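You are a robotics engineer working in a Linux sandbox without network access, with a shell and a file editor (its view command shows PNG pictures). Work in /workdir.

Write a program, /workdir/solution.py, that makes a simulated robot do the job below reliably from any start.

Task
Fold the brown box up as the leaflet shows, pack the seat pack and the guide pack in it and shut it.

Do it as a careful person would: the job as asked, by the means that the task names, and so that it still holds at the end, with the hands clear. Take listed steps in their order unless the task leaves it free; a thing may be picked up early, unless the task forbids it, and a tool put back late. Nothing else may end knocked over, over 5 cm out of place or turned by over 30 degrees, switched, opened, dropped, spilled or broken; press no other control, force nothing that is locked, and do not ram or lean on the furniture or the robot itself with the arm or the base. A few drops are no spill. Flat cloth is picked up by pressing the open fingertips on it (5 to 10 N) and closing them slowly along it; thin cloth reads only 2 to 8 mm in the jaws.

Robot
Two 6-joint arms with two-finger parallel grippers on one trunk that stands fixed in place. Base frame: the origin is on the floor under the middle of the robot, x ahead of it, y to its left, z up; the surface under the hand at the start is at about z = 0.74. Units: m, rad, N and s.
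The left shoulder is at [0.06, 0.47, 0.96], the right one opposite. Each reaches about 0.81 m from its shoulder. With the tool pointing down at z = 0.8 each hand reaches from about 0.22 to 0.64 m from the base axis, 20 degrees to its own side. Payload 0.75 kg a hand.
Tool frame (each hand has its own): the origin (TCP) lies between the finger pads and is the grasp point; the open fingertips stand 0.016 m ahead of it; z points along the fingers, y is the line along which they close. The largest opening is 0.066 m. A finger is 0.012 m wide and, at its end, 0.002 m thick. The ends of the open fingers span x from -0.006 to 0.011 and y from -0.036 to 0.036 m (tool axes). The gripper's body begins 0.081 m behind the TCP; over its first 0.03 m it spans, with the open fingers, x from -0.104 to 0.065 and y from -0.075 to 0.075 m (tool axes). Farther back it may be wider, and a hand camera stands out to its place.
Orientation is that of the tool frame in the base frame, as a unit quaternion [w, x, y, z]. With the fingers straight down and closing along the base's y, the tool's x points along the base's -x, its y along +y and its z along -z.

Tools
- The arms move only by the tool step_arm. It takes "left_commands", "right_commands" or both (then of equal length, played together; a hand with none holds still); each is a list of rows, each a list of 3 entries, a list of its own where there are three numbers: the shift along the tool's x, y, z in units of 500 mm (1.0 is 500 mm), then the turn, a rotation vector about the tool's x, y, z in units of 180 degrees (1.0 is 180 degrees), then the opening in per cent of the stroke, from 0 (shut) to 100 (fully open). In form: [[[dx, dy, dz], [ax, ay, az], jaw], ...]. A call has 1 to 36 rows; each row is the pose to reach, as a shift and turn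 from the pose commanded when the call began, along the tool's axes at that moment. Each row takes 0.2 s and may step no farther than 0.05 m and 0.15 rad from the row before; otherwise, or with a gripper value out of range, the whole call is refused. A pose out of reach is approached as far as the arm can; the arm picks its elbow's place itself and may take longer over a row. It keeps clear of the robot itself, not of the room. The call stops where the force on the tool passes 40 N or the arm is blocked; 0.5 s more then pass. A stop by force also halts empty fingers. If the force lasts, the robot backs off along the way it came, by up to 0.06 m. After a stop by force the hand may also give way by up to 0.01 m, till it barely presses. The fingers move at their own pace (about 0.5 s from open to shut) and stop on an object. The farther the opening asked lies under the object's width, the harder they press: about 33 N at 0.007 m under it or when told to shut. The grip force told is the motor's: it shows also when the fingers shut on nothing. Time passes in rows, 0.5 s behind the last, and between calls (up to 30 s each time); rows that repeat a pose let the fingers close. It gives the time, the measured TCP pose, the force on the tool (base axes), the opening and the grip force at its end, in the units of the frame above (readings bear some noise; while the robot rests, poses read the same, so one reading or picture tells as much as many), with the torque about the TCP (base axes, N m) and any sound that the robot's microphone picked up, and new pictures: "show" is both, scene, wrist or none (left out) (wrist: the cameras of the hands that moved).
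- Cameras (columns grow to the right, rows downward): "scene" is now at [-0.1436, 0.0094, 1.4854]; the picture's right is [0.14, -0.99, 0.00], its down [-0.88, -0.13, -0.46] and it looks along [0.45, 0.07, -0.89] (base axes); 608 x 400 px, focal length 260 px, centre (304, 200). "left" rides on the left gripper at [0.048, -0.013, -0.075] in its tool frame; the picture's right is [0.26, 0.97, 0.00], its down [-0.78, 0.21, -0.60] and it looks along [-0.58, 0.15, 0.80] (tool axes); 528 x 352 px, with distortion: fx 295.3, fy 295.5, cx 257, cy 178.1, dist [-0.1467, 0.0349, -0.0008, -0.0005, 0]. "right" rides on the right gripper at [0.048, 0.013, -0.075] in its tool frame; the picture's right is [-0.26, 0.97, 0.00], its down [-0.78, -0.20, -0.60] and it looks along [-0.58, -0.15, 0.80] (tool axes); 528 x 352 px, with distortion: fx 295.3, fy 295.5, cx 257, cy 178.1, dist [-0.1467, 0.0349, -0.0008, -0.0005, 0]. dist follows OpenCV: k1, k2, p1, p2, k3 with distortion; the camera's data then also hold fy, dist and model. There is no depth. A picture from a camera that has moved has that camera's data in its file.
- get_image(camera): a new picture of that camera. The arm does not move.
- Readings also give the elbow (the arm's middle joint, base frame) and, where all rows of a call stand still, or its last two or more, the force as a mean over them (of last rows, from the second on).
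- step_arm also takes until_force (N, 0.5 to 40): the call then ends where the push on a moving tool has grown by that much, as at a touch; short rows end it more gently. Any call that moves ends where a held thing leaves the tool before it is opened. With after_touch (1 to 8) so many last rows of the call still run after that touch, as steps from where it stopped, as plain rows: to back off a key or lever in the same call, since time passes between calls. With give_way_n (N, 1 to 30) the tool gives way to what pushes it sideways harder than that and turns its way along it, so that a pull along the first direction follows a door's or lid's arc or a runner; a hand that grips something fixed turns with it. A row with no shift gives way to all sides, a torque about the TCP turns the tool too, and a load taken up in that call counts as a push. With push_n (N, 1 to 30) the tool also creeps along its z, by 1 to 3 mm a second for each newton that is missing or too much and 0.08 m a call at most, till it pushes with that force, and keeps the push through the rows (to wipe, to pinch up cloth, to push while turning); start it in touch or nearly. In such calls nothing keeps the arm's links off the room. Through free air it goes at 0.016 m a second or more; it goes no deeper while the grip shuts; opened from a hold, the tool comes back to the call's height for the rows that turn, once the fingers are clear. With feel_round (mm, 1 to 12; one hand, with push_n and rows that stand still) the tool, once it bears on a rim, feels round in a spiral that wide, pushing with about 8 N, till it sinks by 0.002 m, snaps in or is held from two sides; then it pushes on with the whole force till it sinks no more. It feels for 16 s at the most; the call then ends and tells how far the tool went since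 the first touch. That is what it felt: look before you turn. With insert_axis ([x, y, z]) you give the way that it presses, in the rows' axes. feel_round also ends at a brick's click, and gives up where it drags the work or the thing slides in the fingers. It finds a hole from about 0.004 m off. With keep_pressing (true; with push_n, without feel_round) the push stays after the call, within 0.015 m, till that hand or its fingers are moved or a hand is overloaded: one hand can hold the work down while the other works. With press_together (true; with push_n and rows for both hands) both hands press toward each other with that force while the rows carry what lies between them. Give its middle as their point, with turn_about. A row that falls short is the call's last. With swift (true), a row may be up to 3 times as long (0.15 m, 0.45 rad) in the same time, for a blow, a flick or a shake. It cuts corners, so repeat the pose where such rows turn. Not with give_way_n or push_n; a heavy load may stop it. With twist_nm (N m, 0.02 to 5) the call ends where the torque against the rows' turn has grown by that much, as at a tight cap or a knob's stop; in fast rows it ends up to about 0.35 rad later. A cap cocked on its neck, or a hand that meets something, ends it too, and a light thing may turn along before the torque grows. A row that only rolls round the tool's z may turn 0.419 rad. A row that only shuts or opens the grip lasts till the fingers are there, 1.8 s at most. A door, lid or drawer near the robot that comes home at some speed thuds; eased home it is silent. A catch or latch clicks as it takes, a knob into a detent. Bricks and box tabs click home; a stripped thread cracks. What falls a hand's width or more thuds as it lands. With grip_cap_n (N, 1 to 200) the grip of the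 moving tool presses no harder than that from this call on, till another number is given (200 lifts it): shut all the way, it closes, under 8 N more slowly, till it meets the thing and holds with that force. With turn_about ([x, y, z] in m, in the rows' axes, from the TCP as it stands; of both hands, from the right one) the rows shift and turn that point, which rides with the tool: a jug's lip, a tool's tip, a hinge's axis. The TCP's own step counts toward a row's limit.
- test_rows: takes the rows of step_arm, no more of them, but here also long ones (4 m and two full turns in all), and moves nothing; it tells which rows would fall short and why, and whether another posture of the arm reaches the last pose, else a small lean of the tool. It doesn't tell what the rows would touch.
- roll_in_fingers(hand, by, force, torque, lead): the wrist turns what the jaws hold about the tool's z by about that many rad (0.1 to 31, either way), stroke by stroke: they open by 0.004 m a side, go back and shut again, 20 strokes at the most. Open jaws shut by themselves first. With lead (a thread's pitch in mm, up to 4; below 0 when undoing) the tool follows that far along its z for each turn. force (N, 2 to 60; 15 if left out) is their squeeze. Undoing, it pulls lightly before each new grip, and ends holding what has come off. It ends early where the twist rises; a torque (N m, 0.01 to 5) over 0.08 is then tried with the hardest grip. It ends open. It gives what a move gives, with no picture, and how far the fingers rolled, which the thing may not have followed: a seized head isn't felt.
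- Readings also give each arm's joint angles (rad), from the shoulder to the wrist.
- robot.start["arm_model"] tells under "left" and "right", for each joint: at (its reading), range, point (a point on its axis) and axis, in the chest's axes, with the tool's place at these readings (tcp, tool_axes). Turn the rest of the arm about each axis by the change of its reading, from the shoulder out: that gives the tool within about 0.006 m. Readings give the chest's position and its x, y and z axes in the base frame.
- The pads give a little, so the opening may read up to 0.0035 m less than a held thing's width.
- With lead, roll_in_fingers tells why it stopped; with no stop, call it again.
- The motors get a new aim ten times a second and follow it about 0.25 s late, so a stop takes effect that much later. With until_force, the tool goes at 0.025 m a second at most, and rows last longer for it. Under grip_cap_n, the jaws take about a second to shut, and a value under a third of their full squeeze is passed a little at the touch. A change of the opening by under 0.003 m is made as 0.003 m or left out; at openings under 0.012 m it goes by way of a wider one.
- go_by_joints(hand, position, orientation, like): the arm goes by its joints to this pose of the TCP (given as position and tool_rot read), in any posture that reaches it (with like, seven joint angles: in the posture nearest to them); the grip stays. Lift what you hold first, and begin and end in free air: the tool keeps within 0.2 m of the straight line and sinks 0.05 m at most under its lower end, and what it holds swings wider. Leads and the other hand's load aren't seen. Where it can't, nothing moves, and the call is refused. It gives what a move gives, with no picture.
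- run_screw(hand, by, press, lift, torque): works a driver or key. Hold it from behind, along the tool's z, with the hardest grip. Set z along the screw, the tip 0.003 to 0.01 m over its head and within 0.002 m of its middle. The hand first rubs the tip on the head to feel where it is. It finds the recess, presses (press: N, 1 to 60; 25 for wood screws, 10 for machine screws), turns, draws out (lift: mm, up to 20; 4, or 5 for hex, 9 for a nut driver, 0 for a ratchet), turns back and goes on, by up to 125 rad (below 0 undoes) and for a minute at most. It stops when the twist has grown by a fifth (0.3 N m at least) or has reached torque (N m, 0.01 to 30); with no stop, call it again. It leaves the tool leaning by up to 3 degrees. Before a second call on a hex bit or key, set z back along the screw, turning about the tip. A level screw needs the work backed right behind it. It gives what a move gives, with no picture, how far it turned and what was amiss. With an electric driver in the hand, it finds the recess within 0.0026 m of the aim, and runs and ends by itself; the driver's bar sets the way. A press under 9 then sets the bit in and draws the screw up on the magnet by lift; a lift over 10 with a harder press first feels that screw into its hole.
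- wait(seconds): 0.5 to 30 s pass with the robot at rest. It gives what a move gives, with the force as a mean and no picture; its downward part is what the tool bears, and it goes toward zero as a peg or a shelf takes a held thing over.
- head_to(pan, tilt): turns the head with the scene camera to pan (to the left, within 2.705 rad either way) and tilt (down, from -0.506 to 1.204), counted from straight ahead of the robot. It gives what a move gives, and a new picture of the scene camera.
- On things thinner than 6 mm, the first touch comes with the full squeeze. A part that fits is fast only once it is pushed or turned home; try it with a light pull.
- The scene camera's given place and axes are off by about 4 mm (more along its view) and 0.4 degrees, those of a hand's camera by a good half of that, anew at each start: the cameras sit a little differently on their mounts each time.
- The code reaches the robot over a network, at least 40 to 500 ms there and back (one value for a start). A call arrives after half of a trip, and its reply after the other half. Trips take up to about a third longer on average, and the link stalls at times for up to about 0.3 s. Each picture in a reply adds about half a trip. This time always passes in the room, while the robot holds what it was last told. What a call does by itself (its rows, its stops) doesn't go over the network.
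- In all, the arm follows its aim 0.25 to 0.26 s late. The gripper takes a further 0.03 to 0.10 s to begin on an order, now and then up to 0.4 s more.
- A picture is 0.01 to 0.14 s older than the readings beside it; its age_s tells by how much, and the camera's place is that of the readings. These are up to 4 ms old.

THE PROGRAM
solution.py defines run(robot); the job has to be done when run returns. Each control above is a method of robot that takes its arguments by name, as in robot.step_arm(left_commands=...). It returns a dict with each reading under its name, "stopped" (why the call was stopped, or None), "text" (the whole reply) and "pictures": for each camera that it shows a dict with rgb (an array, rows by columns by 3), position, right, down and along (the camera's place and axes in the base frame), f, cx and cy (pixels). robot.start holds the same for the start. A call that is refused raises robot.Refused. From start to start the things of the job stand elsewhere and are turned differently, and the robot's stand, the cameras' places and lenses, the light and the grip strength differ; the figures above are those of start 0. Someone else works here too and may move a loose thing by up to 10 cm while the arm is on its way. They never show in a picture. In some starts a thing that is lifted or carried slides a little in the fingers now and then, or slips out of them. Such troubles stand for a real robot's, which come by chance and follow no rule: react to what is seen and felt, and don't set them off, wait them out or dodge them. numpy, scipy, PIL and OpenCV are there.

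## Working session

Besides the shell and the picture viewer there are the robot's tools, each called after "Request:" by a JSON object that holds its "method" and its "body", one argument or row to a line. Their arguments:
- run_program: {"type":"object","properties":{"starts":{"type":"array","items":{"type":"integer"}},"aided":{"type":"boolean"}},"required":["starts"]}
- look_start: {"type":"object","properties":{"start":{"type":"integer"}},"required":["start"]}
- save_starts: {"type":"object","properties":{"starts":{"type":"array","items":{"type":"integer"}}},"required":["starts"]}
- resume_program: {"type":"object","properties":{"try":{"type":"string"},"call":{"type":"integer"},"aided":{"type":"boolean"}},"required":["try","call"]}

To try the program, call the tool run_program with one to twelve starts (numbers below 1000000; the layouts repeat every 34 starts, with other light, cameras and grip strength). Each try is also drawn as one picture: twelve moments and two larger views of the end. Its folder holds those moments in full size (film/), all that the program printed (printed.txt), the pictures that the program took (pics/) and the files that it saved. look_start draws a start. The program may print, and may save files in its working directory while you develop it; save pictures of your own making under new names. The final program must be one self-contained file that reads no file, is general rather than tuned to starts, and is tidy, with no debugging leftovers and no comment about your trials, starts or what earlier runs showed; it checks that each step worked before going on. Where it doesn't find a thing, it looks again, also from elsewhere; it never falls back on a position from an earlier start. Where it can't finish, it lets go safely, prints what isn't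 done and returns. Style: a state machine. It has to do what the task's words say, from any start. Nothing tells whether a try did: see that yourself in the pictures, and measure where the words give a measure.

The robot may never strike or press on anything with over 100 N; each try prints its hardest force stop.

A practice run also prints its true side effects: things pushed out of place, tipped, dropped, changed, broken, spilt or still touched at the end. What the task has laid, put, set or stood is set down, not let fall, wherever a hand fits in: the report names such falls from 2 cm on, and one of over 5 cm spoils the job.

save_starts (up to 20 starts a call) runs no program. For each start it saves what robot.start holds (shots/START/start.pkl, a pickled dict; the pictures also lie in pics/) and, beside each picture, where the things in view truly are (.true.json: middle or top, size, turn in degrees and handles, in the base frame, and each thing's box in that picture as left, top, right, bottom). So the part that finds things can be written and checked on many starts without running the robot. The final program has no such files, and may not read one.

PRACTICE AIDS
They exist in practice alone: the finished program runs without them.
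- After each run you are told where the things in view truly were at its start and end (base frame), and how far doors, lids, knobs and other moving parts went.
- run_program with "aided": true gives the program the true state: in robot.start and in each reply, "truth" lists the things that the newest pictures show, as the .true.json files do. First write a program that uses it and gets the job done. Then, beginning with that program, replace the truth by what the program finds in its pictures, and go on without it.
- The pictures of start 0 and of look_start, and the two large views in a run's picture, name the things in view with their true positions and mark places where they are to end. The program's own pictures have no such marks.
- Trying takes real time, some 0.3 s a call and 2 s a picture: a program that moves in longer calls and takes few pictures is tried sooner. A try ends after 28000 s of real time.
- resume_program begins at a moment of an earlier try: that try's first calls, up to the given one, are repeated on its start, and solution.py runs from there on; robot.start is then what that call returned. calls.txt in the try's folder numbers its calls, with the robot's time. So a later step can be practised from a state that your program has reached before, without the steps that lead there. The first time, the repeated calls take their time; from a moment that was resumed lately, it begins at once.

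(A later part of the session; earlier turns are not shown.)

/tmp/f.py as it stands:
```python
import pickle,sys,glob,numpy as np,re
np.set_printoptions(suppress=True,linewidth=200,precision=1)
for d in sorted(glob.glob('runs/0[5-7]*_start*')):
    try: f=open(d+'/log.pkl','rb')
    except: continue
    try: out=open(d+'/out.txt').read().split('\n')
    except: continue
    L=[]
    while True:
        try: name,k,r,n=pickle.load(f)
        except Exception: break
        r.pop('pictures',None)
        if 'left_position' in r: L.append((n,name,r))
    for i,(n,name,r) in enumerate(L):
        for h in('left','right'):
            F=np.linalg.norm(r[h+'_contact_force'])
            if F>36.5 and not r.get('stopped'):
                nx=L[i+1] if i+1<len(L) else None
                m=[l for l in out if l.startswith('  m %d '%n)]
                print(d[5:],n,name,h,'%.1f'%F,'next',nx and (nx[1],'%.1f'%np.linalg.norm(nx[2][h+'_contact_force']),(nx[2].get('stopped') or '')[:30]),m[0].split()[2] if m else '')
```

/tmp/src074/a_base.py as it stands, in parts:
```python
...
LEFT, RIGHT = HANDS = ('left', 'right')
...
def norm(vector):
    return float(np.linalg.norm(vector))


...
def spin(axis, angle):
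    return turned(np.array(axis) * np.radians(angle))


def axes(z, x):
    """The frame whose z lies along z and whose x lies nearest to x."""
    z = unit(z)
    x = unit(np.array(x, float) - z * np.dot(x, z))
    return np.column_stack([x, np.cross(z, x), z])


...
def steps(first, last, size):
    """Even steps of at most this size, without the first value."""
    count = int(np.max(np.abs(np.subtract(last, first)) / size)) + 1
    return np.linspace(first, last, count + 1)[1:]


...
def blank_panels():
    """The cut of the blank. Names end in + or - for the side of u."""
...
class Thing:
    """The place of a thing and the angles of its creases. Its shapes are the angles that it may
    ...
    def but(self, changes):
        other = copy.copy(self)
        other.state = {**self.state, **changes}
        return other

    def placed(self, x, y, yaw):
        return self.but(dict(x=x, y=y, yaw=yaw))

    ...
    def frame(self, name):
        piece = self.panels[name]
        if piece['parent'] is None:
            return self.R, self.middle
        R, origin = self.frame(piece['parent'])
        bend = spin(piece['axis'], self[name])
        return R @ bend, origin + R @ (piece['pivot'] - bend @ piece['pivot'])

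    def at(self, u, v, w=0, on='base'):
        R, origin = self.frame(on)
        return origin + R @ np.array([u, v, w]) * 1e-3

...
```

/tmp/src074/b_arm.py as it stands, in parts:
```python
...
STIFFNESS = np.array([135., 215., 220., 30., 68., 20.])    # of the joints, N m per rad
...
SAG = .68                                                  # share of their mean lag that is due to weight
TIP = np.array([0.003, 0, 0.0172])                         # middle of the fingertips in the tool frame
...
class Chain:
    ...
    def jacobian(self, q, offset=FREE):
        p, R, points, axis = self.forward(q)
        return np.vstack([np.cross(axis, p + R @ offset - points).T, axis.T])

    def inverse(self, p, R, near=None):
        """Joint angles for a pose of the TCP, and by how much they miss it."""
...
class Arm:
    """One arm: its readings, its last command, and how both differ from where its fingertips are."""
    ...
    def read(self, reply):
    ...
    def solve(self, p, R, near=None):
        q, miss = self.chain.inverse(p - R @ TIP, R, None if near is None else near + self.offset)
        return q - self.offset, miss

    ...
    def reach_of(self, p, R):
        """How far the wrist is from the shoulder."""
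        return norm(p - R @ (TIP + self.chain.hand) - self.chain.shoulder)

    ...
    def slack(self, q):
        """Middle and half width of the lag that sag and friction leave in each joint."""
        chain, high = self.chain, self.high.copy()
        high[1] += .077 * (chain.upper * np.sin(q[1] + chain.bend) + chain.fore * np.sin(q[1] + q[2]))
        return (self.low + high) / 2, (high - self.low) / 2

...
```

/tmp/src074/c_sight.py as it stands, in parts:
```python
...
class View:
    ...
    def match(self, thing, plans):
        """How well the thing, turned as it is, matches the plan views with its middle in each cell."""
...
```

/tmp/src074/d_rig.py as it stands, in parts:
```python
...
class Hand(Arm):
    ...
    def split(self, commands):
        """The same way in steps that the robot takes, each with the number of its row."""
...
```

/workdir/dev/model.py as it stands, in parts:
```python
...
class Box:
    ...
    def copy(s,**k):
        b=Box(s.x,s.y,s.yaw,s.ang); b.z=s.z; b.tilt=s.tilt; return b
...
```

```bash
cd /workdir; sed -i "s/try: name,k,r,n=pickle.load(f)/try: name,k,r,n=pickle.load(f)[:4]/; s/'  m %d '%n/'  m %s '%n/; s/0\[5-7\]\*_start/0[6-7]*_start/" /tmp/f.py; time python3 /tmp/f.py 2>&1 | cut -c1-200 | head -120
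```

```text
061_start12 161 step_arm right 36.9 next ('step_arm', '6.3', 'stopped in row 2 (right hand):') raise_sides.pinch
061_start12 178 step_arm right 36.7 next ('step_arm', '34.0', '') raise_sides.pinch
061_start12 190 step_arm right 38.2 next ('wait', '27.2', '') raise_sides.pinch
063_start0 139 step_arm right 37.8 next ('step_arm', '3.7', 'stopped in row 2 (right hand):') raise_sides.pinch
063_start0 160 step_arm right 37.4 next ('step_arm', '38.2', '') raise_sides.pinch
063_start0 161 step_arm right 38.2 next ('wait', '23.4', '') raise_sides.pinch
063_start12 161 step_arm right 37.4 next ('step_arm', '8.9', 'stopped in row 2 (right hand):') raise_sides.pinch
063_start17 134 step_arm right 37.2 next ('wait', '23.8', '') raise_sides.pinch
063_start20 243 step_arm right 39.4 next ('step_arm', '17.8', '') raise_sides.pinch
063_start20 254 step_arm right 36.6 next ('wait', '25.9', '') raise_sides.pinch
063_start6 139 step_arm right 37.5 next ('step_arm', '17.0', '') raise_sides.pinch
063_start6 150 step_arm right 38.7 next ('wait', '27.5', '') raise_sides.pinch
066_start1 224 step_arm right 38.2 next ('step_arm', '39.0', '') raise_sides.pinch
066_start1 225 step_arm right 39.0 next ('wait', '27.1', '') raise_sides.pinch
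066_start2 172 step_arm right 36.6 next ('step_arm', '28.7', '') raise_sides.pinch
066_start20 261 step_arm right 36.6 next ('wait', '24.5', '') raise_sides.pinch
066_start23 124 step_arm right 36.6 next ('step_arm', '18.3', '') raise_sides.pinch
066_start23 135 step_arm right 38.0 next ('wait', '23.5', '') raise_sides.pinch
066_start3 124 step_arm right 37.6 next ('step_arm', '5.8', 'stopped in row 2 (right hand):') raise_sides.pinch
066_start3 145 step_arm right 37.7 next ('step_arm', '37.8', '') raise_sides.pinch
066_start3 146 step_arm right 37.8 next ('wait', '26.5', '') raise_sides.pinch
066_start5 144 step_arm right 37.0 next ('step_arm', '19.7', '') raise_sides.pinch
066_start5 154 step_arm right 37.9 next ('step_arm', '36.6', '') raise_sides.pinch
066_start5 155 step_arm right 36.6 next ('step_arm', '18.8', '') raise_sides.pinch
066_start5 165 step_arm right 39.6 next ('step_arm', '4.5', 'stopped in row 4 (right hand):') raise_sides.pinch
066_start5 285 step_arm right 38.8 next ('step_arm', '34.8', '') latch_front
066_start6 127 step_arm right 38.2 next ('step_arm', '17.2', '') raise_sides.pinch
066_start6 148 step_arm right 36.8 next ('step_arm', '34.7', '') raise_sides.pinch
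067_start1 135 step_arm right 37.7 next ('step_arm', '17.3', '') raise_sides.pinch
067_start1 146 step_arm right 38.4 next ('wait', '26.7', '') raise_sides.pinch
067_start11 256 step_arm right 37.1 next ('step_arm', '28.1', '') latch_front
067_start11 273 step_arm left 37.6 next ('wait', '24.7', '') seat_front.press
067_start13 155 step_arm right 36.7 next ('step_arm', '10.1', 'stopped in row 3 (right hand):') raise_sides.pinch
067_start15 138 step_arm right 38.0 next ('wait', '27.5', '') raise_sides.pinch
067_start5 147 step_arm right 37.8 next ('step_arm', '19.6', '') raise_sides.pinch
067_start5 158 step_arm right 39.1 next ('step_arm', '19.4', '') raise_sides.pinch
067_start5 168 step_arm right 37.7 next ('step_arm', '39.9', '') raise_sides.pinch
067_start5 169 step_arm right 39.9 next ('wait', '24.2', '') raise_sides.pinch
067_start6 138 step_arm right 38.1 next ('step_arm', '17.1', '') raise_sides.pinch
067_start6 148 step_arm right 37.1 next ('step_arm', '8.4', 'stopped in row 3 (right hand):') raise_sides.pinch
067_start6 150 step_arm right 36.6 next ('wait', '24.1', '') raise_sides.pinch
067_start8 145 step_arm right 36.7 next ('step_arm', '15.8', '') raise_sides.pinch
067_start8 156 step_arm right 36.6 next ('wait', '23.9', '') raise_sides.pinch
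067_start8 284 step_arm left 38.0 next ('wait', '27.8', '') seat_front.press
067_start9 135 step_arm right 37.9 next ('step_arm', '17.2', '') raise_sides.pinch
070_start14 167 step_arm right 39.2 next ('step_arm', '16.2', 'stopped in row 3 (right hand):') raise_sides.pinch
070_start34 263 step_arm right 36.5 next ('step_arm', '30.9', '') latch_front
070_start44 146 step_arm right 39.2 next ('wait', '26.3', '') raise_sides.pinch
070_start46 188 step_arm right 37.5 next ('step_arm', '18.5', '') raise_sides.pinch
070_start46 198 step_arm right 38.0 next ('step_arm', '36.0', '') raise_sides.pinch
070_start51 134 step_arm right 37.8 next ('step_arm', '17.0', '') raise_sides.pinch
070_start51 146 step_arm right 39.2 next ('wait', '27.7', '') raise_sides.pinch
070_start52 130 step_arm right 37.4 next ('step_arm', '15.8', '') raise_sides.pinch
070_start54 225 step_arm right 38.3 next ('wait', '26.0', '') raise_sides.pinch
070_start54 351 step_arm left 38.9 next ('wait', '25.8', '') seat_front.press
070_start55 177 step_arm right 37.8 next ('wait', '26.4', '') raise_sides.pinch
070_start56 138 step_arm right 37.6 next ('step_arm', '33.8', '') raise_sides.pinch
070_start57 124 step_arm right 39.2 next ('step_arm', '19.5', '') raise_sides.pinch
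071_start55 346 step_arm left 39.5 next ('wait', '31.2', '') seat_front.press
071_start55 361 step_arm left 38.8 next ('wait', '34.6', '') seat_front.press
076_start102 128 step_arm right 37.5 next ('step_arm', '17.8', '') raise_sides.pinch
076_start103 135 step_arm right 39.1 next ('step_arm', '17.7', '') raise_sides.pinch
076_start103 146 step_arm right 37.7 next ('wait', '27.5', '') raise_sides.pinch
076_start104 289 step_arm left 37.1 next ('wait', '33.4', '') seat_front.press
076_start105 135 step_arm right 39.0 next ('wait', '28.2', '') raise_sides.pinch
076_start107 162 step_arm right 36.7 next ('wait', '23.3', '') raise_sides.pinch
076_start107 287 step_arm left 37.8 next ('step_arm', '28.6', '') press.approach
076_start108 156 step_arm right 36.7 next ('step_arm', '39.9', '') raise_sides.pinch
076_start108 157 step_arm right 39.9 next ('wait', '26.7', '') raise_sides.pinch
076_start109 175 step_arm right 36.7 next ('step_arm', '5.0', 'stopped in row 3 (right hand):') raise_sides.pinch
076_start109 197 step_arm right 39.4 next ('step_arm', '37.8', '') raise_sides.pinch
076_start109 198 step_arm right 37.8 next ('step_arm', '18.7', '') raise_sides.pinch
076_start110 145 step_arm right 40.2 next ('step_arm', '18.7', '') raise_sides.pinch
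076_start110 156 step_arm right 38.9 next ('wait', '25.1', '') raise_sides.pinch
076_start110 288 step_arm left 38.6 next ('wait', '31.0', '') seat_front.press
076_start111 146 step_arm right 38.0 next ('wait', '27.6', '') raise_sides.pinch
076_start112 291 step_arm left 37.4 next ('wait', '25.9', '') seat_front.press
076_start113 155 step_arm right 40.2 next ('step_arm', '15.0', '') raise_sides.pinch
real	0m5.330s
user	0m2.744s
sys	0m1.667s
```

```bash
cd /workdir; grep -E "^  m (14[3-9]|15[0-3]) " runs/076_start110/out.txt | cut -c1-200; echo; sed -n 112,119p runs/076_start113/out.txt | cut -c1-200; python3 - <<'E'
import glob,re,numpy as np
# misses after free moves
big=[]
for d in sorted(glob.glob('runs/0[67]*_start*/out.txt')):
    for l in open(d):
        m=re.match(r'  m (\d+) (\S+) ([lr])\[.*?\] e\[(.*?)\] F',l)
        if m and (m[2].endswith(('approach','watch','calibrate'))):
            e=np.array(m[4].split(),float); big.append((np.linalg.norm(e),d,l.strip()[:150]))
big.sort(reverse=True)
print(len(big), np.percentile([b[0] for b in big],[50,90,99,99.9]))
for b in big[:40]: print('%.0f'%b[0],b[1][5:-8],b[2])
E
```

```text
  m 143 raise_sides.pinch r[-90.0 -20.9 7.4] e[-2 -1 -1] F[2 -2 -2] w55.4 side- 43 
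  m 144 raise_sides.pinch r[-81.6 -21.4 15.5] e[-3 -1 -1] F[5 0 -5] w46.1 side- 77 
  m 145 raise_sides.pinch r[-72.3 -21.3 8.0] e[-3 -1 -1] F[6 1 -7] w21.1 side- 114 
  m 146 raise_sides.pinch r[-86.5 -19.4 101.8] e[0 1 -0] F[2 1 -2] w65.6 box[397 -116 2] side- 58 
  m 149 pinch.approach r[-77.2 -20.5 65.9] e[1 -0 -1] F[1 0 -10] w65.6  
  m 152 raise_sides.pinch r[-76.3 -21.0 0.6] e[0 -1 0] F[-2 -0 -17] w65.8  
  m 153 raise_sides.pinch r[-73.9 -21.4 0.6] e[-2 -1 -0] F[-2 -1 -17] w57.4  

  m 146 raise_sides.pinch r[-87.1 -19.2 103.3] e[-0 1 1] F[1 1 -2] w65.6 box[396 -114 -1] side- 59 
 v 148 raise_sides.pinch brown sr ok 0.96 moved[4 0 -0] err[3.7 0.4 0.2]  |  
  m 149 pinch.approach r[-76.7 -19.3 67.8] e[0 1 1] F[1 1 -12] w65.6  
 v 151 pinch.approach brown sr ok 0.97 moved[0 -0 -0] err[3.8 0.2 0.1]  |  
  m 152 raise_sides.pinch r[-77.4 -22.3 0.4] e[-2 -2 0] F[-1 0 -15] w66.0  
  m 153 raise_sides.pinch r[-74.6 -22.9 0.4] e[-3 -3 -0] F[-3 -0 -19] w56.3 box[393 -115 -1] side- 62 
  m 154 raise_sides.pinch r[-66.1 -23.0 5.4] e[-5 -3 -1] F[1 -1 3] w38.8 side- 104 
  m 155 raise_sides.pinch r[-58.6 -23.2 10.1] e[-4 -3 -2] F[7 2 -2] w27.9 side- 135 
3494 [ 2.11803399  4.24264069  8.18961287 11.45682082]
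517 069_start7 m 539 draw.approach l[-31.0 320.0 199.1] e[82 504 80] F[0 0 0] w66.0
30 076_start113 m 161 press.approach r[-2.1 -6.8 69.4] e[-2 10 28] F[12 12 -26] w66.0
20 076_start113 m 168 survey.watch r[-74.2 -313.4 216.6] e[-2 9 18] F[14 -2 -34] w66.0
12 076_start113 m 359 press.approach l[-15.1 62.0 73.9] e[-5 1 -11] F[1 -2 -10] w66.0
11 066_start20 m 190 pinch.approach r[92.8 -25.6 21.6] e[-4 -6 -8] F[2 2 -5] w65.9
10 063_start17 m 150 press.approach l[-5.0 180.8 29.4] e[-5 6 -7] F[3 -7 -3] w65.9
10 070_start57 m 74 pinch.approach r[93.3 -26.4 21.6] e[-3 -6 -8] F[-1 -1 4] w66.1
10 076_start102 m 167 press.approach l[-4.2 179.7 28.6] e[-4 5 -8] F[3 -7 -4] w65.5
10 076_start110 m 285 press.approach l[-11.4 62.8 74.7] e[-1 1 -10] F[-1 1 1] w65.9
10 066_start1 m 241 press.approach l[-7.3 178.6 30.8] e[-7 4 -6] F[2 -4 1] w65.6
10 067_start8 m 105 pinch.approach r[88.9 -23.1 38.9] e[-5 -3 -8] F[-0 -0 2] w66.0
10 066_start5 m 85 pinch.approach r[91.5 -22.6 22.2] e[-5 -3 -8] F[0 0 -1] w66.1
10 067_start5 m 98 pinch.approach r[90.9 -22.6 22.3] e[-6 -3 -7] F[1 1 -1] w66.1
9 070_start53 m 166 press.approach l[-4.2 180.2 29.7] e[-4 5 -7] F[1 -3 -2] w65.6
9 061_start12 m 401 survey.watch l[-32.3 318.5 207.8] e[0 -3 9] F[0 -0 -2] w65.9
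9 070_start44 m 162 press.approach l[-6.4 178.9 30.7] e[-6 4 -6] F[2 -4 1] w65.8
9 076_start112 m 85 pinch.approach r[89.7 -22.6 24.2] e[-7 -3 -5] F[1 -0 11] w65.9
9 063_start6 m 217 press.approach l[-3.0 180.5 29.7] e[-3 5 -7] F[1 -4 -0] w65.8
9 070_start51 m 162 press.approach l[-3.6 179.3 29.1] e[-4 4 -7] F[2 -5 -1] w66.0
9 063_start20 m 270 press.approach l[-4.0 179.4 29.1] e[-4 4 -7] F[2 -5 -2] w65.7
9 070_start34 m 277 press.approach l[-2.4 64.4 76.8] e[-2 3 -8] F[-1 0 9] w65.9
9 067_start3 m 151 press.approach l[-4.0 179.9 30.2] e[-4 5 -6] F[2 -5 -1] w65.7
9 061_start6 m 206 press.approach l[-4.3 180.4 30.0] e[-4 5 -6] F[1 -3 -1] w65.8
9 070_start56 m 88 pinch.approach r[93.9 -23.9 23.0] e[-3 -4 -7] F[1 1 -3] w65.9
9 063_start10 m 85 pinch.approach r[93.6 -23.8 23.0] e[-3 -4 -7] F[0 0 -0] w66.0
9 063_start0 m 177 press.approach l[-4.1 177.8 29.7] e[-4 3 -7] F[0 -1 -1] w65.6
8 061_start12 m 341 survey.watch l[-23.6 319.8 206.4] e[-2 -2 8] F[-1 2 7] w65.9
8 067_start8 m 172 press.approach l[-3.4 179.8 30.5] e[-3 5 -6] F[2 -5 -2] w65.6
8 067_start15 m 154 press.approach l[-4.5 178.5 30.6] e[-5 3 -6] F[2 -4 -1] w65.5
8 066_start23 m 151 press.approach l[-4.7 178.5 30.2] e[-5 3 -6] F[2 -5 -3] w65.7
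8 061_start12 m 122 pinch.approach r[93.2 -24.9 23.9] e[-3 -5 -6] F[1 1 -1] w65.9
8 070_start46 m 138 pinch.approach r[94.3 -23.6 22.2] e[-2 -4 -7] F[3 2 -10] w66.0
8 067_start9 m 269 press.approach l[-1.2 63.3 77.1] e[-1 2 -8] F[-1 1 6] w65.9
8 076_start110 m 172 press.approach l[-3.5 179.3 30.8] e[-4 4 -6] F[2 -5 -3] w65.6
8 061_start12 m 503 survey.watch l[-14.5 320.5 206.4] e[0 -2 8] F[-2 0 3] w65.9
8 076_start105 m 258 press.approach l[7.4 64.7 77.8] e[-3 3 -7] F[-1 0 15] w66.0
8 076_start103 m 273 press.approach l[6.5 64.7 78.3] e[-3 3 -7] F[-3 3 22] w65.6
8 067_start1 m 85 pinch.approach r[93.7 -23.3 22.9] e[-3 -3 -7] F[1 1 -5] w65.9
8 070_start54 m 164 pinch.approach r[94.4 -25.0 23.4] e[-2 -5 -6] F[1 0 -2] w66.0
8 070_start46 m 54 press.approach r[11.7 -57.7 35.4] e[5 2 -6] F[-2 -1 -1] w66.0
```

```bash
cd /workdir; cat src/a_base.py | sed -n 1,110p; cat dev/build.py; cat dev/dry2.py | head -60
```

```text
"""Fold the brown box as the leaflet shows, pack the seat pack and the guide pack in it and shut it.

Poses in the base frame are in metres. Places on the box are in millimetres, in its own axes as
it lies flat: u across, v from the lid toward the front wall, w up. Angles are in degrees.
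"""
import collections
import contextlib
import copy
import itertools
import re

import cv2
import numpy as np
from scipy.spatial.transform import Rotation

LEFT, RIGHT = HANDS = ('left', 'right')
SCENE = 'scene'
X, Y, Z = np.eye(3)
FREE = np.zeros(3)
TABLE = 0.74
CARD = 0.003
CENTROID = -60                                             # v of the flat blank's middle
END = {1: '+', -1: '-'}


class Trouble(Exception):
    """A step did not go as it should."""


# ---------------------------------------------------------------- geometry

def sind(angle):
    return np.sin(np.radians(angle))


def cosd(angle):
    return np.cos(np.radians(angle))


def polar(angle):
    return np.array([cosd(angle), sind(angle)])


def wrap(angle, half_turn=np.pi):
    return (angle + half_turn) % (2 * half_turn) - half_turn


def norm(vector):
    return float(np.linalg.norm(vector))


def unit(vector):
    return np.array(vector, float) / norm(vector)


def turned(rotvec):
    return cv2.Rodrigues(np.array(rotvec, float))[0]


def rotvec(R):
    return Rotation.from_matrix(R).as_rotvec()


def spin(axis, angle):
    return turned(np.array(axis) * np.radians(angle))


def axes(z, x):
    """The frame whose z lies along z and whose x lies nearest to x."""
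    z = unit(z)
    x = unit(np.array(x, float) - z * np.dot(x, z))
    return np.column_stack([x, np.cross(z, x), z])


def orthonormal(columns):
    u, _, vt = np.linalg.svd(np.array(columns, float).T)
    return u @ vt


def leaning(azimuth, tilt):
    """Fingers down but for a tilt toward the azimuth, closing across it; the camera looks that way."""
    return spin(Z, azimuth) @ spin(Y, -tilt) @ axes(-Z, -X)


def cuboid(xs, ys, zs):
    return np.array([(x, y, z) for x in xs for y in ys for z in zs], float)


def steps(first, last, size):
    """Even steps of at most this size, without the first value."""
    count = int(np.max(np.abs(np.subtract(last, first)) / size)) + 1
    return np.linspace(first, last, count + 1)[1:]


# ---------------------------------------------------------------- the things

def panel(parent, pivot, axis, outline, thick=CARD):
    """A flat convex piece that turns about a crease in its parent."""
    ring = np.c_[outline, np.zeros(len(outline))] * 1e-3
    return dict(parent=parent, pivot=np.array([*pivot, 0]) * 1e-3, axis=np.array([*axis, 0.]),
                corners=np.r_[ring + Z * thick / 2, ring - Z * thick / 2])


def both_sides(half):
    return half + [(-u, v) for u, v in half[::-1]]


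def blank_panels():
    """The cut of the blank. Names end in + or - for the side of u."""
    cut = {
"""build.py final | [until=STATE] [from=RUNDIR:CALL] [state=NAME] [extra=FILE] [NAME=value (upper case: a global)]"""
import sys,glob,pickle,re,py_compile
src='\n\n\n'.join(open(f).read().strip('\n') for f in sorted(glob.glob('/workdir/src/*.py')))+'\n'; o=dict(a.split('=',1) for a in sys.argv[1:] if '=' in a)
def load(f):
    out=[]; f=open(f,'rb')
    while True:
        try: out.append(pickle.load(f))
        except EOFError: return out
if 'final' not in sys.argv:
    res=None
    if 'from' in o:
        run,call=o['from'].split(':'); d,=glob.glob('/workdir/runs/%s'%run) or glob.glob('/workdir/runs/%s_*'%run); call=int(call)
        S=[s for s in load(d+'/states.pkl') if s[0]==call and s[1]==o.get('state',s[1])]
        if S: res=pickle.dumps(S[-1])
        elif not glob.glob(d+'/marks.pkl'): res=pickle.dumps((call,o['state'],[s for s in load(d+'/fits.pkl') if s[0]==call][-1][4]))
        else: res=pickle.dumps((call,o['state'],[s for s in load(d+'/marks.pkl') if s[0]==call][-1][1]))
    job=src[src.index('class Job'):]; states=['look']+sorted(set(re.findall(r"return '(\w+)'",job))-{'done','look'})+['calibrate','recover']
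    if 'extra' in o: src+=open(o['extra']).read()
    src+=open('/workdir/dev/wrap.py').read()+'STATES=%r\nUNTIL=%r\nRESUME=%r\n'%(states,o.get('until'),res)+''.join('%s=%s\n'%kv for kv in o.items() if kv[0].isupper())
open('/workdir/solution.py','w').write(src); py_compile.compile('/workdir/solution.py',doraise=True); print('built')
"""dry2.py START [first state]: kinematic dry run of src/"""
import sys,os,pickle,traceback,glob,json
for f in sorted(glob.glob('/workdir/src/*.py')): exec(compile(open(f).read(),f,'exec'))
from scipy.optimize import nnls
np.set_printoptions(suppress=True,linewidth=200,precision=2)
STIFFNESS=STIFFNESS*1e6
N=int(sys.argv[1]); V='-v' in sys.argv; UNTIL=[a[6:] for a in sys.argv if a.startswith('until=')]
st=pickle.load(open('/workdir/shots/%d/start.pkl'%N,'rb')); jj=json.load(open('/workdir/shots/%d/pics/000_scene.true.json'%N)); T={t['name']:t for t in (jj if isinstance(jj,list) else [v for v in jj.values() if isinstance(v,list)][0])}
PLATE=cuboid((0.0,0.187),(-.6,.6),(.775,.833))
def dist(A,B):
    D=(A[:,None]-B[None]).reshape(-1,3)*1e3; x,_=nnls(np.vstack([D.T,np.full(len(D),1e3)]),[0,0,0,1e3],maxiter=2000); return float(np.linalg.norm(D.T@x/x.sum()))
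PARTS='f f f f f f rail big wrist cam'.split()
class Fake:
    class Refused(Exception): pass
    def __init__(s):
        s.start=st; s.A={h:Arm(st,h) for h in HANDS}; s.q={h:s.A[h].q for h in HANDS}; s.cmd={h:s.A[h].command for h in HANDS}; s.w={h:66. for h in HANDS}; s.t=0; s.reset(); s.free=None; s.n=0
    def reset(s): s.gap={}; s.room={h:9 for h in HANDS}; s.q5={h:9 for h in HANDS}; s.far={h:0 for h in HANDS}
    def true(s,h): return s.q[h]+s.A[h].slack(s.q[h])[0]
    def rep(s):
        r={'stopped':None,'text':'click' if getattr(s,'state','')=='latch_front' else '','time_s':s.t}; s.n+=1
        for h in HANDS:
            q=s.true(h); p,R=s.A[h].chain.forward(q)[:2]; x,y,z,w=Rotation.from_matrix(R).as_quat(); r.update({h+'_position':p,h+'_tool_rot':[w,x,y,z],h+'_joint angles':np.insert(q,2,0),h+'_width':s.w[h]/1e3,h+'_contact_force':[0,0,19]})
        return r
    def check(s,h):
        H={}
        for k in HANDS: a=s.A[k]; a.q=s.true(k)-(0 if not J.rig.hands[k].force.any() else s.true(k)-J.rig.hands[k].goal if k!=h else 0); a.width=s.w[k]; H[k]=list(zip(PARTS,a.solids()))
        a=s.A[h]; L=a.chain.limits; s.room[h]=min(s.room[h],np.minimum(a.q-L[:,0],L[:,1]-a.q).min()); s.q5[h]=min(s.q5[h],abs(a.q[4])); s.far[h]=max(s.far[h],a.reach_of(*a.pose()))
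        def note(k,d):
            if d<s.gap.get(k,(12,))[0]: s.gap[k]=(round(d),s.n)
        o=RIGHT if h==LEFT else LEFT
        for k,A in H[h]:
            if k!='f': note(h[0]+'.'+k+'/table',(A[:,2].min()-.74)*1e3)
            for n,B in [('plate',PLATE)]+[(o[0]+'.'+x,y) for x,y in H[o]]+(list(J.box.solids().items())+[(p.name,p.corners()) for p in J.packs] if s.free else []):
                if (np.maximum(A.min(0)-B.max(0),B.min(0)-A.max(0))<.012).all(): note(h[0]+'.'+k+'/'+n,dist(A,B))
    def step_arm(s,**k):
        h=LEFT if 'left_commands' in k else RIGHT; assert len([x for x in k if 'commands' in x])==1; p0,R0=s.cmd[h]; rows=k[h+'_commands']; assert len(rows)<=36
        for d,w,j in rows:
            s.cmd[h]=(p0+R0@np.array(d)*.5,R0@turned(np.array(w)*np.pi)); q,e=s.A[h].chain.inverse(*s.cmd[h],s.q[h])
            if abs(q-s.q[h]).max()>.6: s.gap['JUMP '+h]=((q-s.q[h]).round(1),s.n)
            if e>1e-3: s.gap['SHORT '+h]=(e,s.n)
            s.q[h]=q; s.w[h]=j*.66; s.check(h)
        s.t+=len(rows)*.2+.7; return s.rep()
    def go_by_joints(s,hand,position,orientation,like=None):
        w,x,y,z=orientation; s.cmd[hand]=(np.array(position),Rotation.from_quat([x,y,z,w]).as_matrix()); s.q[hand]=s.A[hand].chain.inverse(*s.cmd[hand],np.array(like)[JOINTS])[0]; s.t+=3; return s.rep()
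    def wait(s,seconds): s.t+=seconds; return s.rep()
F=Fake(); J=Job(F); pics=[0]
def see(self,thing,*hands,creases=(),**k):
    pics[0]+=1+len(hands); sh=thing.shapes; thing.shapes=[{}]; n=list(sh[0])
    if n and n[0][:4]=='side': thing.state[n[0]]=min(85,thing[n[0]]+29)
    elif F.state=='shut': thing.state.update(sh[0])
    else: thing.state.update(sh[-1])
Sight.fit=lambda *a:True; Sight.touch=lambda *a:None
def find(self,thing):
    t=T[thing.name]; thing.state=thing.placed(*t['centre'][:2],wrap(t['yaw']-180,180)).state; self.sight.known.add(thing)
Bench.see=see; Bench.find=find; Bench.check_grip=lambda *a:None; Rig.look=lambda *a:None; Sight.clearance=lambda *a:-np.linalg.norm(PLAN-[.44,-.46,.74],axis=2)
_t=Hand.travel
def trav(h,*a,**k):
    F.free=True
    try: _t(h,*a,**k)
    finally: F.free=None
```

```bash
cd /workdir; cat > /tmp/g.py <<'E'
import pickle,sys,glob,numpy as np,re
for f in sorted(glob.glob('/workdir/src/*.py')): exec(compile(open(f).read(),f,'exec'))
np.set_printoptions(suppress=True,linewidth=200,precision=1)
def load(f):
    out=[]; f=open(f,'rb')
    while True:
        try: x=pickle.load(f)
        except Exception: return out
        if isinstance(x[2] if len(x)>2 else 0,dict): x[2].pop('pictures',None)
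        out.append(x)
rows=[]
for d in sorted(glob.glob('runs/07[06]_start*')):
    L=load(d+'/log.pkl'); M={n:s for n,s in load(d+'/marks.pkl')}
    st=L[0][2]; A={h:Arm(st,h) for h in HANDS}
    out={int(l.split()[1]):l for l in open(d+'/out.txt') if l.startswith('  m ')}
    for name,k,r,n in L:
        if name=='step_arm' and n in M and n in out and not r['stopped']:
            for h in HANDS:
                if h+'_commands' not in k: continue
                a=A[h]; a.read(r); cmd=M[n]['arms'][h]['command']; qc=a.chain.inverse(*cmd,a.q)[0]
                J=a.chain.jacobian(a.q); tau=J.T@np.r_[r[h+'_contact_force'],r[h+'_moment']]
                rows.append((d[5:],n,h,a.q.copy(),qc,tau,a.slack(a.q)[0],a.chain.jacobian(a.q,TIP),out[n].split()[2]))
pickle.dump(rows,open('/tmp/rows.pkl','wb'))
E=np.array([r[4]-r[3] for r in rows]); T=np.array([r[5] for r in rows]); S=np.array([r[6] for r in rows])
for j in range(6):
    A=np.c_[T[:,j],S[:,j],np.ones(len(E))]; c=np.linalg.lstsq(A,E[:,j],rcond=None)[0]; print(j,'K %.0f'%(-1/c[0]),c[1],np.degrees(c[2]),'res %.2f of %.2f'%(np.degrees(np.std(A@c-E[:,j])),np.degrees(np.std(E[:,j]))))
res=[(np.linalg.norm((r[7]@(r[4]-(r[3]-SAG*r[6]-r[5]/STIFFNESS)))[:3])*1e3,r[0],r[1],r[8]) for r in rows]
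print(np.percentile([r[0] for r in res],[50,90,99,99.9]))
for r in sorted(res,reverse=True)[:30]: print('%.1f'%r[0],*r[1:])
E
python3 /tmp/g.py
```

```text
0 K 275 0.0 0.017945369735281942 res 0.25 of 0.33
1 K 246 0.4718675197153372 -1.4683858313216298 res 0.83 of 1.34
2 K 483 -2.640658212525477e-05 -0.28895898494298033 res 0.37 of 0.65
3 K 118 0.0 -0.014091948079211863 res 0.37 of 0.48
4 K 3863 4.887777213780607e-07 0.06418250429936347 res 0.42 of 0.42
5 K 38 0.0 0.005811091682522115 res 0.40 of 0.41
[15.  28.4 37.5 48.5]
51.9 070_start50 243 latch_front
50.6 070_start34 257 latch_front
50.4 070_start51 253 latch_front
50.1 070_start34 263 latch_front
49.9 070_start57 242 latch_front
48.6 076_start104 270 latch_front
48.1 070_start56 257 latch_front
47.9 076_start107 273 latch_front
46.4 076_start106 231 latch_front
46.2 076_start107 269 latch_front
46.1 076_start113 337 latch_front
45.8 070_start56 256 latch_front
45.5 070_start50 307 fold_lid.steer
45.0 076_start103 253 latch_front
44.3 070_start44 254 latch_front
43.1 076_start107 93 raise_sides.pinch
42.8 076_start105 242 latch_front
42.3 076_start103 254 latch_front
42.1 070_start46 331 latch_front
41.7 070_start57 241 latch_front
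41.6 076_start107 287 press.approach
41.2 070_start54 336 latch_front
40.9 070_start54 348 press.approach
40.9 070_start55 387 carry.hover
40.7 070_start54 351 seat_front.press
40.7 070_start57 246 latch_front
40.5 070_start55 286 latch_front
40.4 076_start106 235 latch_front
40.4 070_start56 259 latch_front
40.1 070_start46 143 raise_sides.pinch
```

```bash
cd /workdir; cat > /tmp/h.py <<'E'
import pickle,sys,glob,numpy as np,re
for f in sorted(glob.glob('/workdir/src/*.py')): exec(compile(open(f).read(),f,'exec'))
np.set_printoptions(suppress=True,linewidth=200,precision=2)
def load(f):
    out=[]; f=open(f,'rb')
    while True:
        try: x=pickle.load(f)
        except Exception: return out
        out.append(x)
d='runs/076_start113'
st=pickle.load(open(d+'/log.pkl','rb'))[2]; M={n:s for n,s in load(d+'/marks.pkl')}; s=M[237]
a=Arm(st,LEFT); vars(a).update(s['arms'][LEFT]); box=Thing('b',blank_panels(),(1,0)); box.state=dict(s['things'][0])
print(box.state, a.chain.limits, st['chest position'])
def poses(box,toward,angle,lean):
    grip = spin(Z, toward * lean) @ axes(X, toward * Y)
    p,R=box.at(-99, toward * 46, on='side-'), box.frame('side-')[0] @ grip; pivot=box.at(0, toward * 71.6)
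    out=[]
    for tip in np.r_[0,steps(0,angle,5)]:
        turn = spin(box.R @ X, -toward * tip); out.append((pivot + turn @ (p - pivot) + Z * min(.004, tip * 3e-4), turn @ R))
    return out
q=None
for p,R in poses(box,1,62,0):
    q,m=a.solve(p,R,q); print(p,q,m,a.reach_of(p,R))
E
python3 /tmp/h.py
```

```text
{'x': np.float64(0.3836093956623197), 'y': np.float64(-0.0466426006723254), 'z': np.float64(0.741868167393028), 'yaw': np.float64(1.7910378395896358), 'pitch': np.float64(0.0015537736082066817), 'roll': np.float64(0.00021730637324839726), 'front': np.float64(0.07187175756791588), 'top': np.float64(0.03586457143648906), 'inner': np.float64(0.030588216760551522), 'back': np.float64(0.04668734395010169), 'lid': np.float64(-0.0011683787384916709), 'flap': np.float64(-0.019790443023119855), 'side+': np.float64(86.35778942337245), 'front ear+': np.float64(87.11153036562337), 'back ear+': np.float64(86.79397948865582), 'wing+': np.float64(0.014775538792762865), 'side-': np.float64(79.040986373094), 'front ear-': np.float64(86.22936971298716), 'back ear-': np.float64(86.05381135831732), 'wing-': np.float64(0.015628286674513114)} [[-3.05  3.05]
 [-1.82  1.22]
 [ 0.03  3.11]
 [-3.05  3.05]
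 [-1.83  2.2 ]
 [-3.05  3.05]] [-0.0001, 0.0002, 0.9603]
[ 0.3  -0.    0.76] [ 1.17  0.81  1.29 -0.18  0.99 -0.27] 0.0 0.5167686558827315
[ 0.3  -0.    0.76] [ 1.16  0.75  1.4  -0.16  0.86 -0.27] 0.0 0.4988892956361041
[ 0.3  -0.    0.77] [ 1.14  0.69  1.5  -0.14  0.73 -0.28] 0.0 0.4810164814873174
[0.3  0.   0.77] [ 1.13  0.65  1.59 -0.11  0.61 -0.3 ] 0.0 0.463257370696494
[0.3  0.   0.77] [ 1.11  0.61  1.68 -0.06  0.48 -0.34] 0.0 0.44572039232371047
[0.3  0.01 0.77] [ 1.09  0.58  1.76  0.02  0.35 -0.41] 0.0 0.4286060214847266
[0.3  0.01 0.77] [ 1.07  0.56  1.84  0.2   0.22 -0.59] 0.0 0.41209267168500485
[0.3  0.01 0.77] [ 1.05  0.54  1.91  0.8   0.12 -1.19] 0.0 0.39637677424593104
[0.3  0.01 0.78] [ 1.03  0.54  1.97  2.    0.14 -2.38] 0.0 0.38167215894550693
[0.3  0.02 0.78] [ 1.01  0.54  2.03  2.44  0.25 -2.82] 0.0 0.3682076372453131
[0.3  0.02 0.78] [ 0.99  0.55  2.08  2.58  0.39 -2.97] 0.0 0.35622204573360255
[0.3  0.02 0.78] [ 0.97  0.57  2.12  2.65  0.53 -3.04] 0.0 0.34595607714088633
[0.3  0.02 0.78] [ 0.95  0.6   2.15  2.68  0.67 -3.08] 0.0 0.3376405861082093
[0.3  0.03 0.78] [ 0.93  0.64  2.17  2.7   0.81 -3.11] 0.005180851224180572 0.3314817990816939
```

```bash
cd /workdir; cat >> /tmp/h.py <<'E'
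print('arm',a.chain.upper+a.chain.fore)
def room(ps):
    q=None; w=9; far=0; q5=9
    for p,R in ps:
        q,m=a.solve(p,R,q); w=min(w,np.minimum(q-a.chain.limits[:,0],a.chain.limits[:,1]-q).min()); far=max(far,a.reach_of(p,R)); q5=min(q5,abs(q[4]))
    return '%5.2f/%.2f/%.3f'%(w,q5,far)
for lean in(0,8):
  for side in(76,80,85,90):
    for x,y in((.385,-.04),(.375,-.06),(.395,-.02)):
        print(lean,side,x,y,*[room(poses(box.placed(x,y,yaw).but({'side-':side}),1,62,lean)) for yaw in(-8,-5,-2,0,2,5,8)])
E
python3 /tmp/h.py | tail -25; grep -h "crease_front.tip_over" runs/07[06]*/out.txt | cut -c1-150 | awk 'NR%2==1' | head -30
```

```text
arm 0.6058567365211023
0 76 0.385 -0.04  0.01/0.19/0.489 -0.03/0.14/0.494 -0.08/0.09/0.499 -0.10/0.06/0.503  0.44/0.04/0.507  0.42/0.06/0.514 -0.11/0.10/0.520
0 76 0.375 -0.06  0.01/0.17/0.503 -0.04/0.12/0.509 -0.08/0.09/0.514  0.40/0.07/0.518  0.39/0.07/0.523  0.37/0.06/0.529 -0.10/0.10/0.535
0 76 0.395 -0.02  0.01/0.20/0.475 -0.03/0.16/0.480 -0.07/0.12/0.485 -0.10/0.08/0.489 -0.11/0.05/0.493  0.46/0.02/0.499  0.45/0.06/0.505
0 80 0.385 -0.04  0.11/0.29/0.497  0.07/0.24/0.502  0.02/0.19/0.506 -0.01/0.16/0.510 -0.03/0.14/0.513 -0.07/0.11/0.518  0.39/0.06/0.524
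0 80 0.375 -0.06  0.12/0.27/0.512  0.07/0.23/0.516  0.02/0.18/0.521 -0.01/0.16/0.524 -0.04/0.13/0.528  0.36/0.06/0.533  0.34/0.02/0.539
0 80 0.395 -0.02  0.11/0.31/0.484  0.07/0.26/0.488  0.02/0.21/0.492 -0.00/0.18/0.496 -0.03/0.15/0.499 -0.07/0.11/0.504  0.44/0.08/0.509
0 85 0.385 -0.04  0.25/0.41/0.509  0.20/0.36/0.512  0.15/0.32/0.516  0.12/0.29/0.518  0.09/0.26/0.521  0.05/0.21/0.525  0.01/0.16/0.529
0 85 0.375 -0.06  0.25/0.40/0.522  0.20/0.35/0.526  0.16/0.30/0.529  0.12/0.27/0.532  0.09/0.24/0.535  0.05/0.19/0.539  0.00/0.14/0.544
0 85 0.395 -0.02  0.24/0.43/0.496  0.20/0.38/0.499  0.15/0.34/0.502  0.12/0.31/0.505  0.09/0.28/0.507  0.05/0.23/0.511  0.01/0.19/0.515
0 90 0.385 -0.04  0.37/0.54/0.521  0.33/0.49/0.523  0.28/0.44/0.525  0.25/0.41/0.527  0.22/0.38/0.529  0.18/0.33/0.532  0.13/0.28/0.535
0 90 0.375 -0.06  0.37/0.52/0.534  0.34/0.47/0.536  0.29/0.42/0.539  0.26/0.39/0.541  0.23/0.36/0.543  0.18/0.31/0.546  0.13/0.26/0.549
0 90 0.395 -0.02  0.37/0.55/0.508  0.32/0.51/0.510  0.28/0.46/0.513  0.25/0.43/0.514  0.22/0.40/0.516  0.18/0.36/0.519  0.13/0.31/0.522
8 76 0.385 -0.04  0.12/0.20/0.515  0.06/0.16/0.521  0.00/0.11/0.527 -0.04/0.07/0.532  0.34/0.03/0.536  0.32/0.03/0.543 -0.08/0.08/0.550
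8 76 0.375 -0.06  0.12/0.18/0.530  0.05/0.13/0.536 -0.01/0.08/0.543 -0.06/0.05/0.547  0.28/0.03/0.551  0.26/0.06/0.558 -0.12/0.11/0.565
8 76 0.395 -0.02  0.12/0.20/0.500  0.07/0.16/0.506  0.01/0.13/0.512 -0.03/0.11/0.517  0.39/0.06/0.521  0.37/0.02/0.528 -0.03/0.05/0.534
8 80 0.385 -0.04  0.25/0.30/0.523  0.20/0.25/0.528  0.14/0.20/0.534  0.10/0.17/0.537  0.06/0.13/0.541 -0.01/0.09/0.547  0.28/0.05/0.553
8 80 0.375 -0.06  0.26/0.27/0.538  0.20/0.23/0.543  0.13/0.18/0.549  0.09/0.15/0.552  0.05/0.12/0.556  0.24/0.09/0.562  0.22/0.07/0.568
8 80 0.395 -0.02  0.25/0.31/0.509  0.20/0.27/0.514  0.14/0.22/0.519  0.10/0.19/0.523  0.07/0.16/0.527  0.01/0.11/0.532 -0.05/0.06/0.538
8 85 0.385 -0.04  0.36/0.42/0.534  0.34/0.37/0.538  0.31/0.32/0.542  0.27/0.29/0.545  0.23/0.26/0.549  0.17/0.21/0.553  0.11/0.17/0.558
8 85 0.375 -0.06  0.31/0.40/0.548  0.29/0.35/0.552  0.27/0.30/0.557  0.26/0.27/0.560  0.23/0.24/0.563  0.17/0.20/0.568  0.10/0.15/0.573
8 85 0.395 -0.02  0.40/0.43/0.520  0.35/0.39/0.524  0.30/0.34/0.529  0.27/0.31/0.532  0.23/0.28/0.535  0.18/0.23/0.539  0.12/0.18/0.544
8 90 0.385 -0.04  0.32/0.54/0.545  0.31/0.49/0.548  0.29/0.44/0.552  0.29/0.41/0.554  0.28/0.38/0.556  0.26/0.33/0.560  0.24/0.29/0.564
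8 90 0.375 -0.06  0.27/0.52/0.559  0.25/0.47/0.562  0.24/0.43/0.565  0.22/0.40/0.568  0.21/0.36/0.570  0.19/0.31/0.574  0.17/0.26/0.578
8 90 0.395 -0.02  0.37/0.56/0.532  0.36/0.51/0.535  0.34/0.46/0.538  0.34/0.43/0.541  0.33/0.40/0.543  0.31/0.35/0.547  0.28/0.30/0.550
  m 240 crease_front.tip_over l[-82.7 72.6 36.5] e[0 -2 2] F[0 3 4] w2.1 box[377 -21 1] front 43 top 6 inner 4 side- 84 tilt 53 
  m 221 crease_front.tip_over l[-82.4 73.9 34.7] e[0 -1 -0] F[-0 4 6] w1.9 box[378 -12 0] front 47 top 8 inner 7 tilt 63 
  m 217 crease_front.tip_over l[-82.0 74.1 37.3] e[2 -1 3] F[-1 5 8] w1.8 box[379 -10 0] front 51 top 6 inner 4 side- 82 tilt 62 
  m 270 crease_front.tip_over l[-82.5 73.3 36.3] e[1 -2 2] F[-0 3 6] w2.0 box[383 -9 0] front 48 top 8 inner 6 side- 83 tilt 62 
  m 206 crease_front.tip_over l[-81.8 73.7 38.0] e[1 -1 3] F[0 2 2] w1.9 box[382 -14 0] front 51 top 6 inner 5 side- 83 tilt 63 
  m 216 crease_front.tip_over l[-81.5 74.5 36.3] e[2 -0 1] F[1 -1 4] w1.8 box[384 -14 -0] front 48 top 7 inner 6 side- 83 tilt 61 
  m 211 crease_front.tip_over l[-82.8 73.1 36.2] e[0 -2 1] F[-1 6 5] w2.1 box[384 -14 2] front 42 top 7 inner 6 tilt 55 
  m 221 crease_front.tip_over l[-81.9 73.2 35.9] e[1 -2 1] F[-3 10 9] w1.8 box[375 -11 0] front 50 top 7 inner 5 tilt 62 
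  m 296 crease_front.tip_over l[-81.8 73.3 36.1] e[1 -2 1] F[-2 6 6] w2.0 box[384 -9 0] front 50 top 6 inner 4 side- 86 tilt 61 
  m 247 crease_front.tip_over l[-84.0 74.6 37.0] e[-0 -0 2] F[-3 9 11] w1.9 box[386 -8 -2] front 52 top 6 inner 4 side- 81 tilt 62 
  m 220 crease_front.tip_over l[-82.5 73.5 36.2] e[0 -1 1] F[-1 5 4] w2.0 box[388 -6 1] front 51 top 6 inner 5 tilt 62 
  m 206 crease_front.tip_over l[-82.6 73.5 35.6] e[1 -1 1] F[-2 7 8] w1.7 box[385 -8 -1] front 48 top 7 inner 6 side- 82 tilt 62 
  m 222 crease_front.tip_over l[-81.8 74.0 36.2] e[1 -1 1] F[1 0 4] w1.9 box[377 -10 0] front 50 top 7 inner 6 tilt 63 
  m 217 crease_front.tip_over l[-82.8 73.5 36.0] e[0 -2 1] F[-2 9 8] w1.9 box[380 -12 0] front 50 top 7 inner 6 tilt 63 
  m 234 crease_front.tip_over l[-82.0 73.5 35.7] e[1 -1 1] F[1 2 6] w2.0 box[378 -12 0] front 50 top 7 inner 6 tilt 63 
  m 206 crease_front.tip_over l[-83.0 73.7 37.1] e[0 -1 2] F[1 1 5] w1.8 box[382 -17 1] front 48 top 8 inner 6 tilt 61 
  m 195 crease_front.tip_over l[-82.4 74.2 36.6] e[0 -1 2] F[-1 5 6] w2.0 box[383 -7 -0] front 50 top 6 inner 5 tilt 61 
  m 232 crease_front.tip_over l[-82.5 73.0 36.4] e[0 -2 2] F[-1 5 7] w1.7 box[383 -14 0] front 50 top 7 inner 6 tilt 63 
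  m 228 crease_front.tip_over l[-82.3 74.0 36.0] e[0 -1 1] F[-0 3 7] w1.8 box[376 -12 -0] front 51 top 6 inner 5 tilt 62 
  m 279 crease_front.tip_over l[-81.8 74.1 36.3] e[1 -1 1] F[-1 5 9] w1.8 box[380 -9 2] front 48 top 8 inner 6 side- 86 tilt 62 
  m 226 crease_front.tip_over l[-82.7 73.6 37.2] e[0 -1 2] F[1 2 5] w1.9 box[375 -16 1] front 49 top 7 inner 5 tilt 61 
  m 217 crease_front.tip_over l[-81.4 73.6 35.9] e[2 -1 1] F[-1 4 6] w1.7 box[382 -4 0] front 48 top 8 inner 6 tilt 62 
  m 228 crease_front.tip_over l[-82.4 73.1 36.5] e[1 -2 2] F[1 0 3] w1.9 box[382 -9 -1] front 52 top 6 inner 4 tilt 62 
  m 238 crease_front.tip_over l[-83.1 44.2 19.2] e[2 -31 -15] F[1 -1 -4] w1.9  
  m 264 crease_front.tip_over l[-83.8 46.3 16.0] e[1 -28 -19] F[0 -0 -1] w1.9  
  m 280 crease_front.tip_over l[-84.3 47.3 18.1] e[1 1 1] F[-2 2 9] w1.9 box[392 -43 2] front 30 top 1 
```

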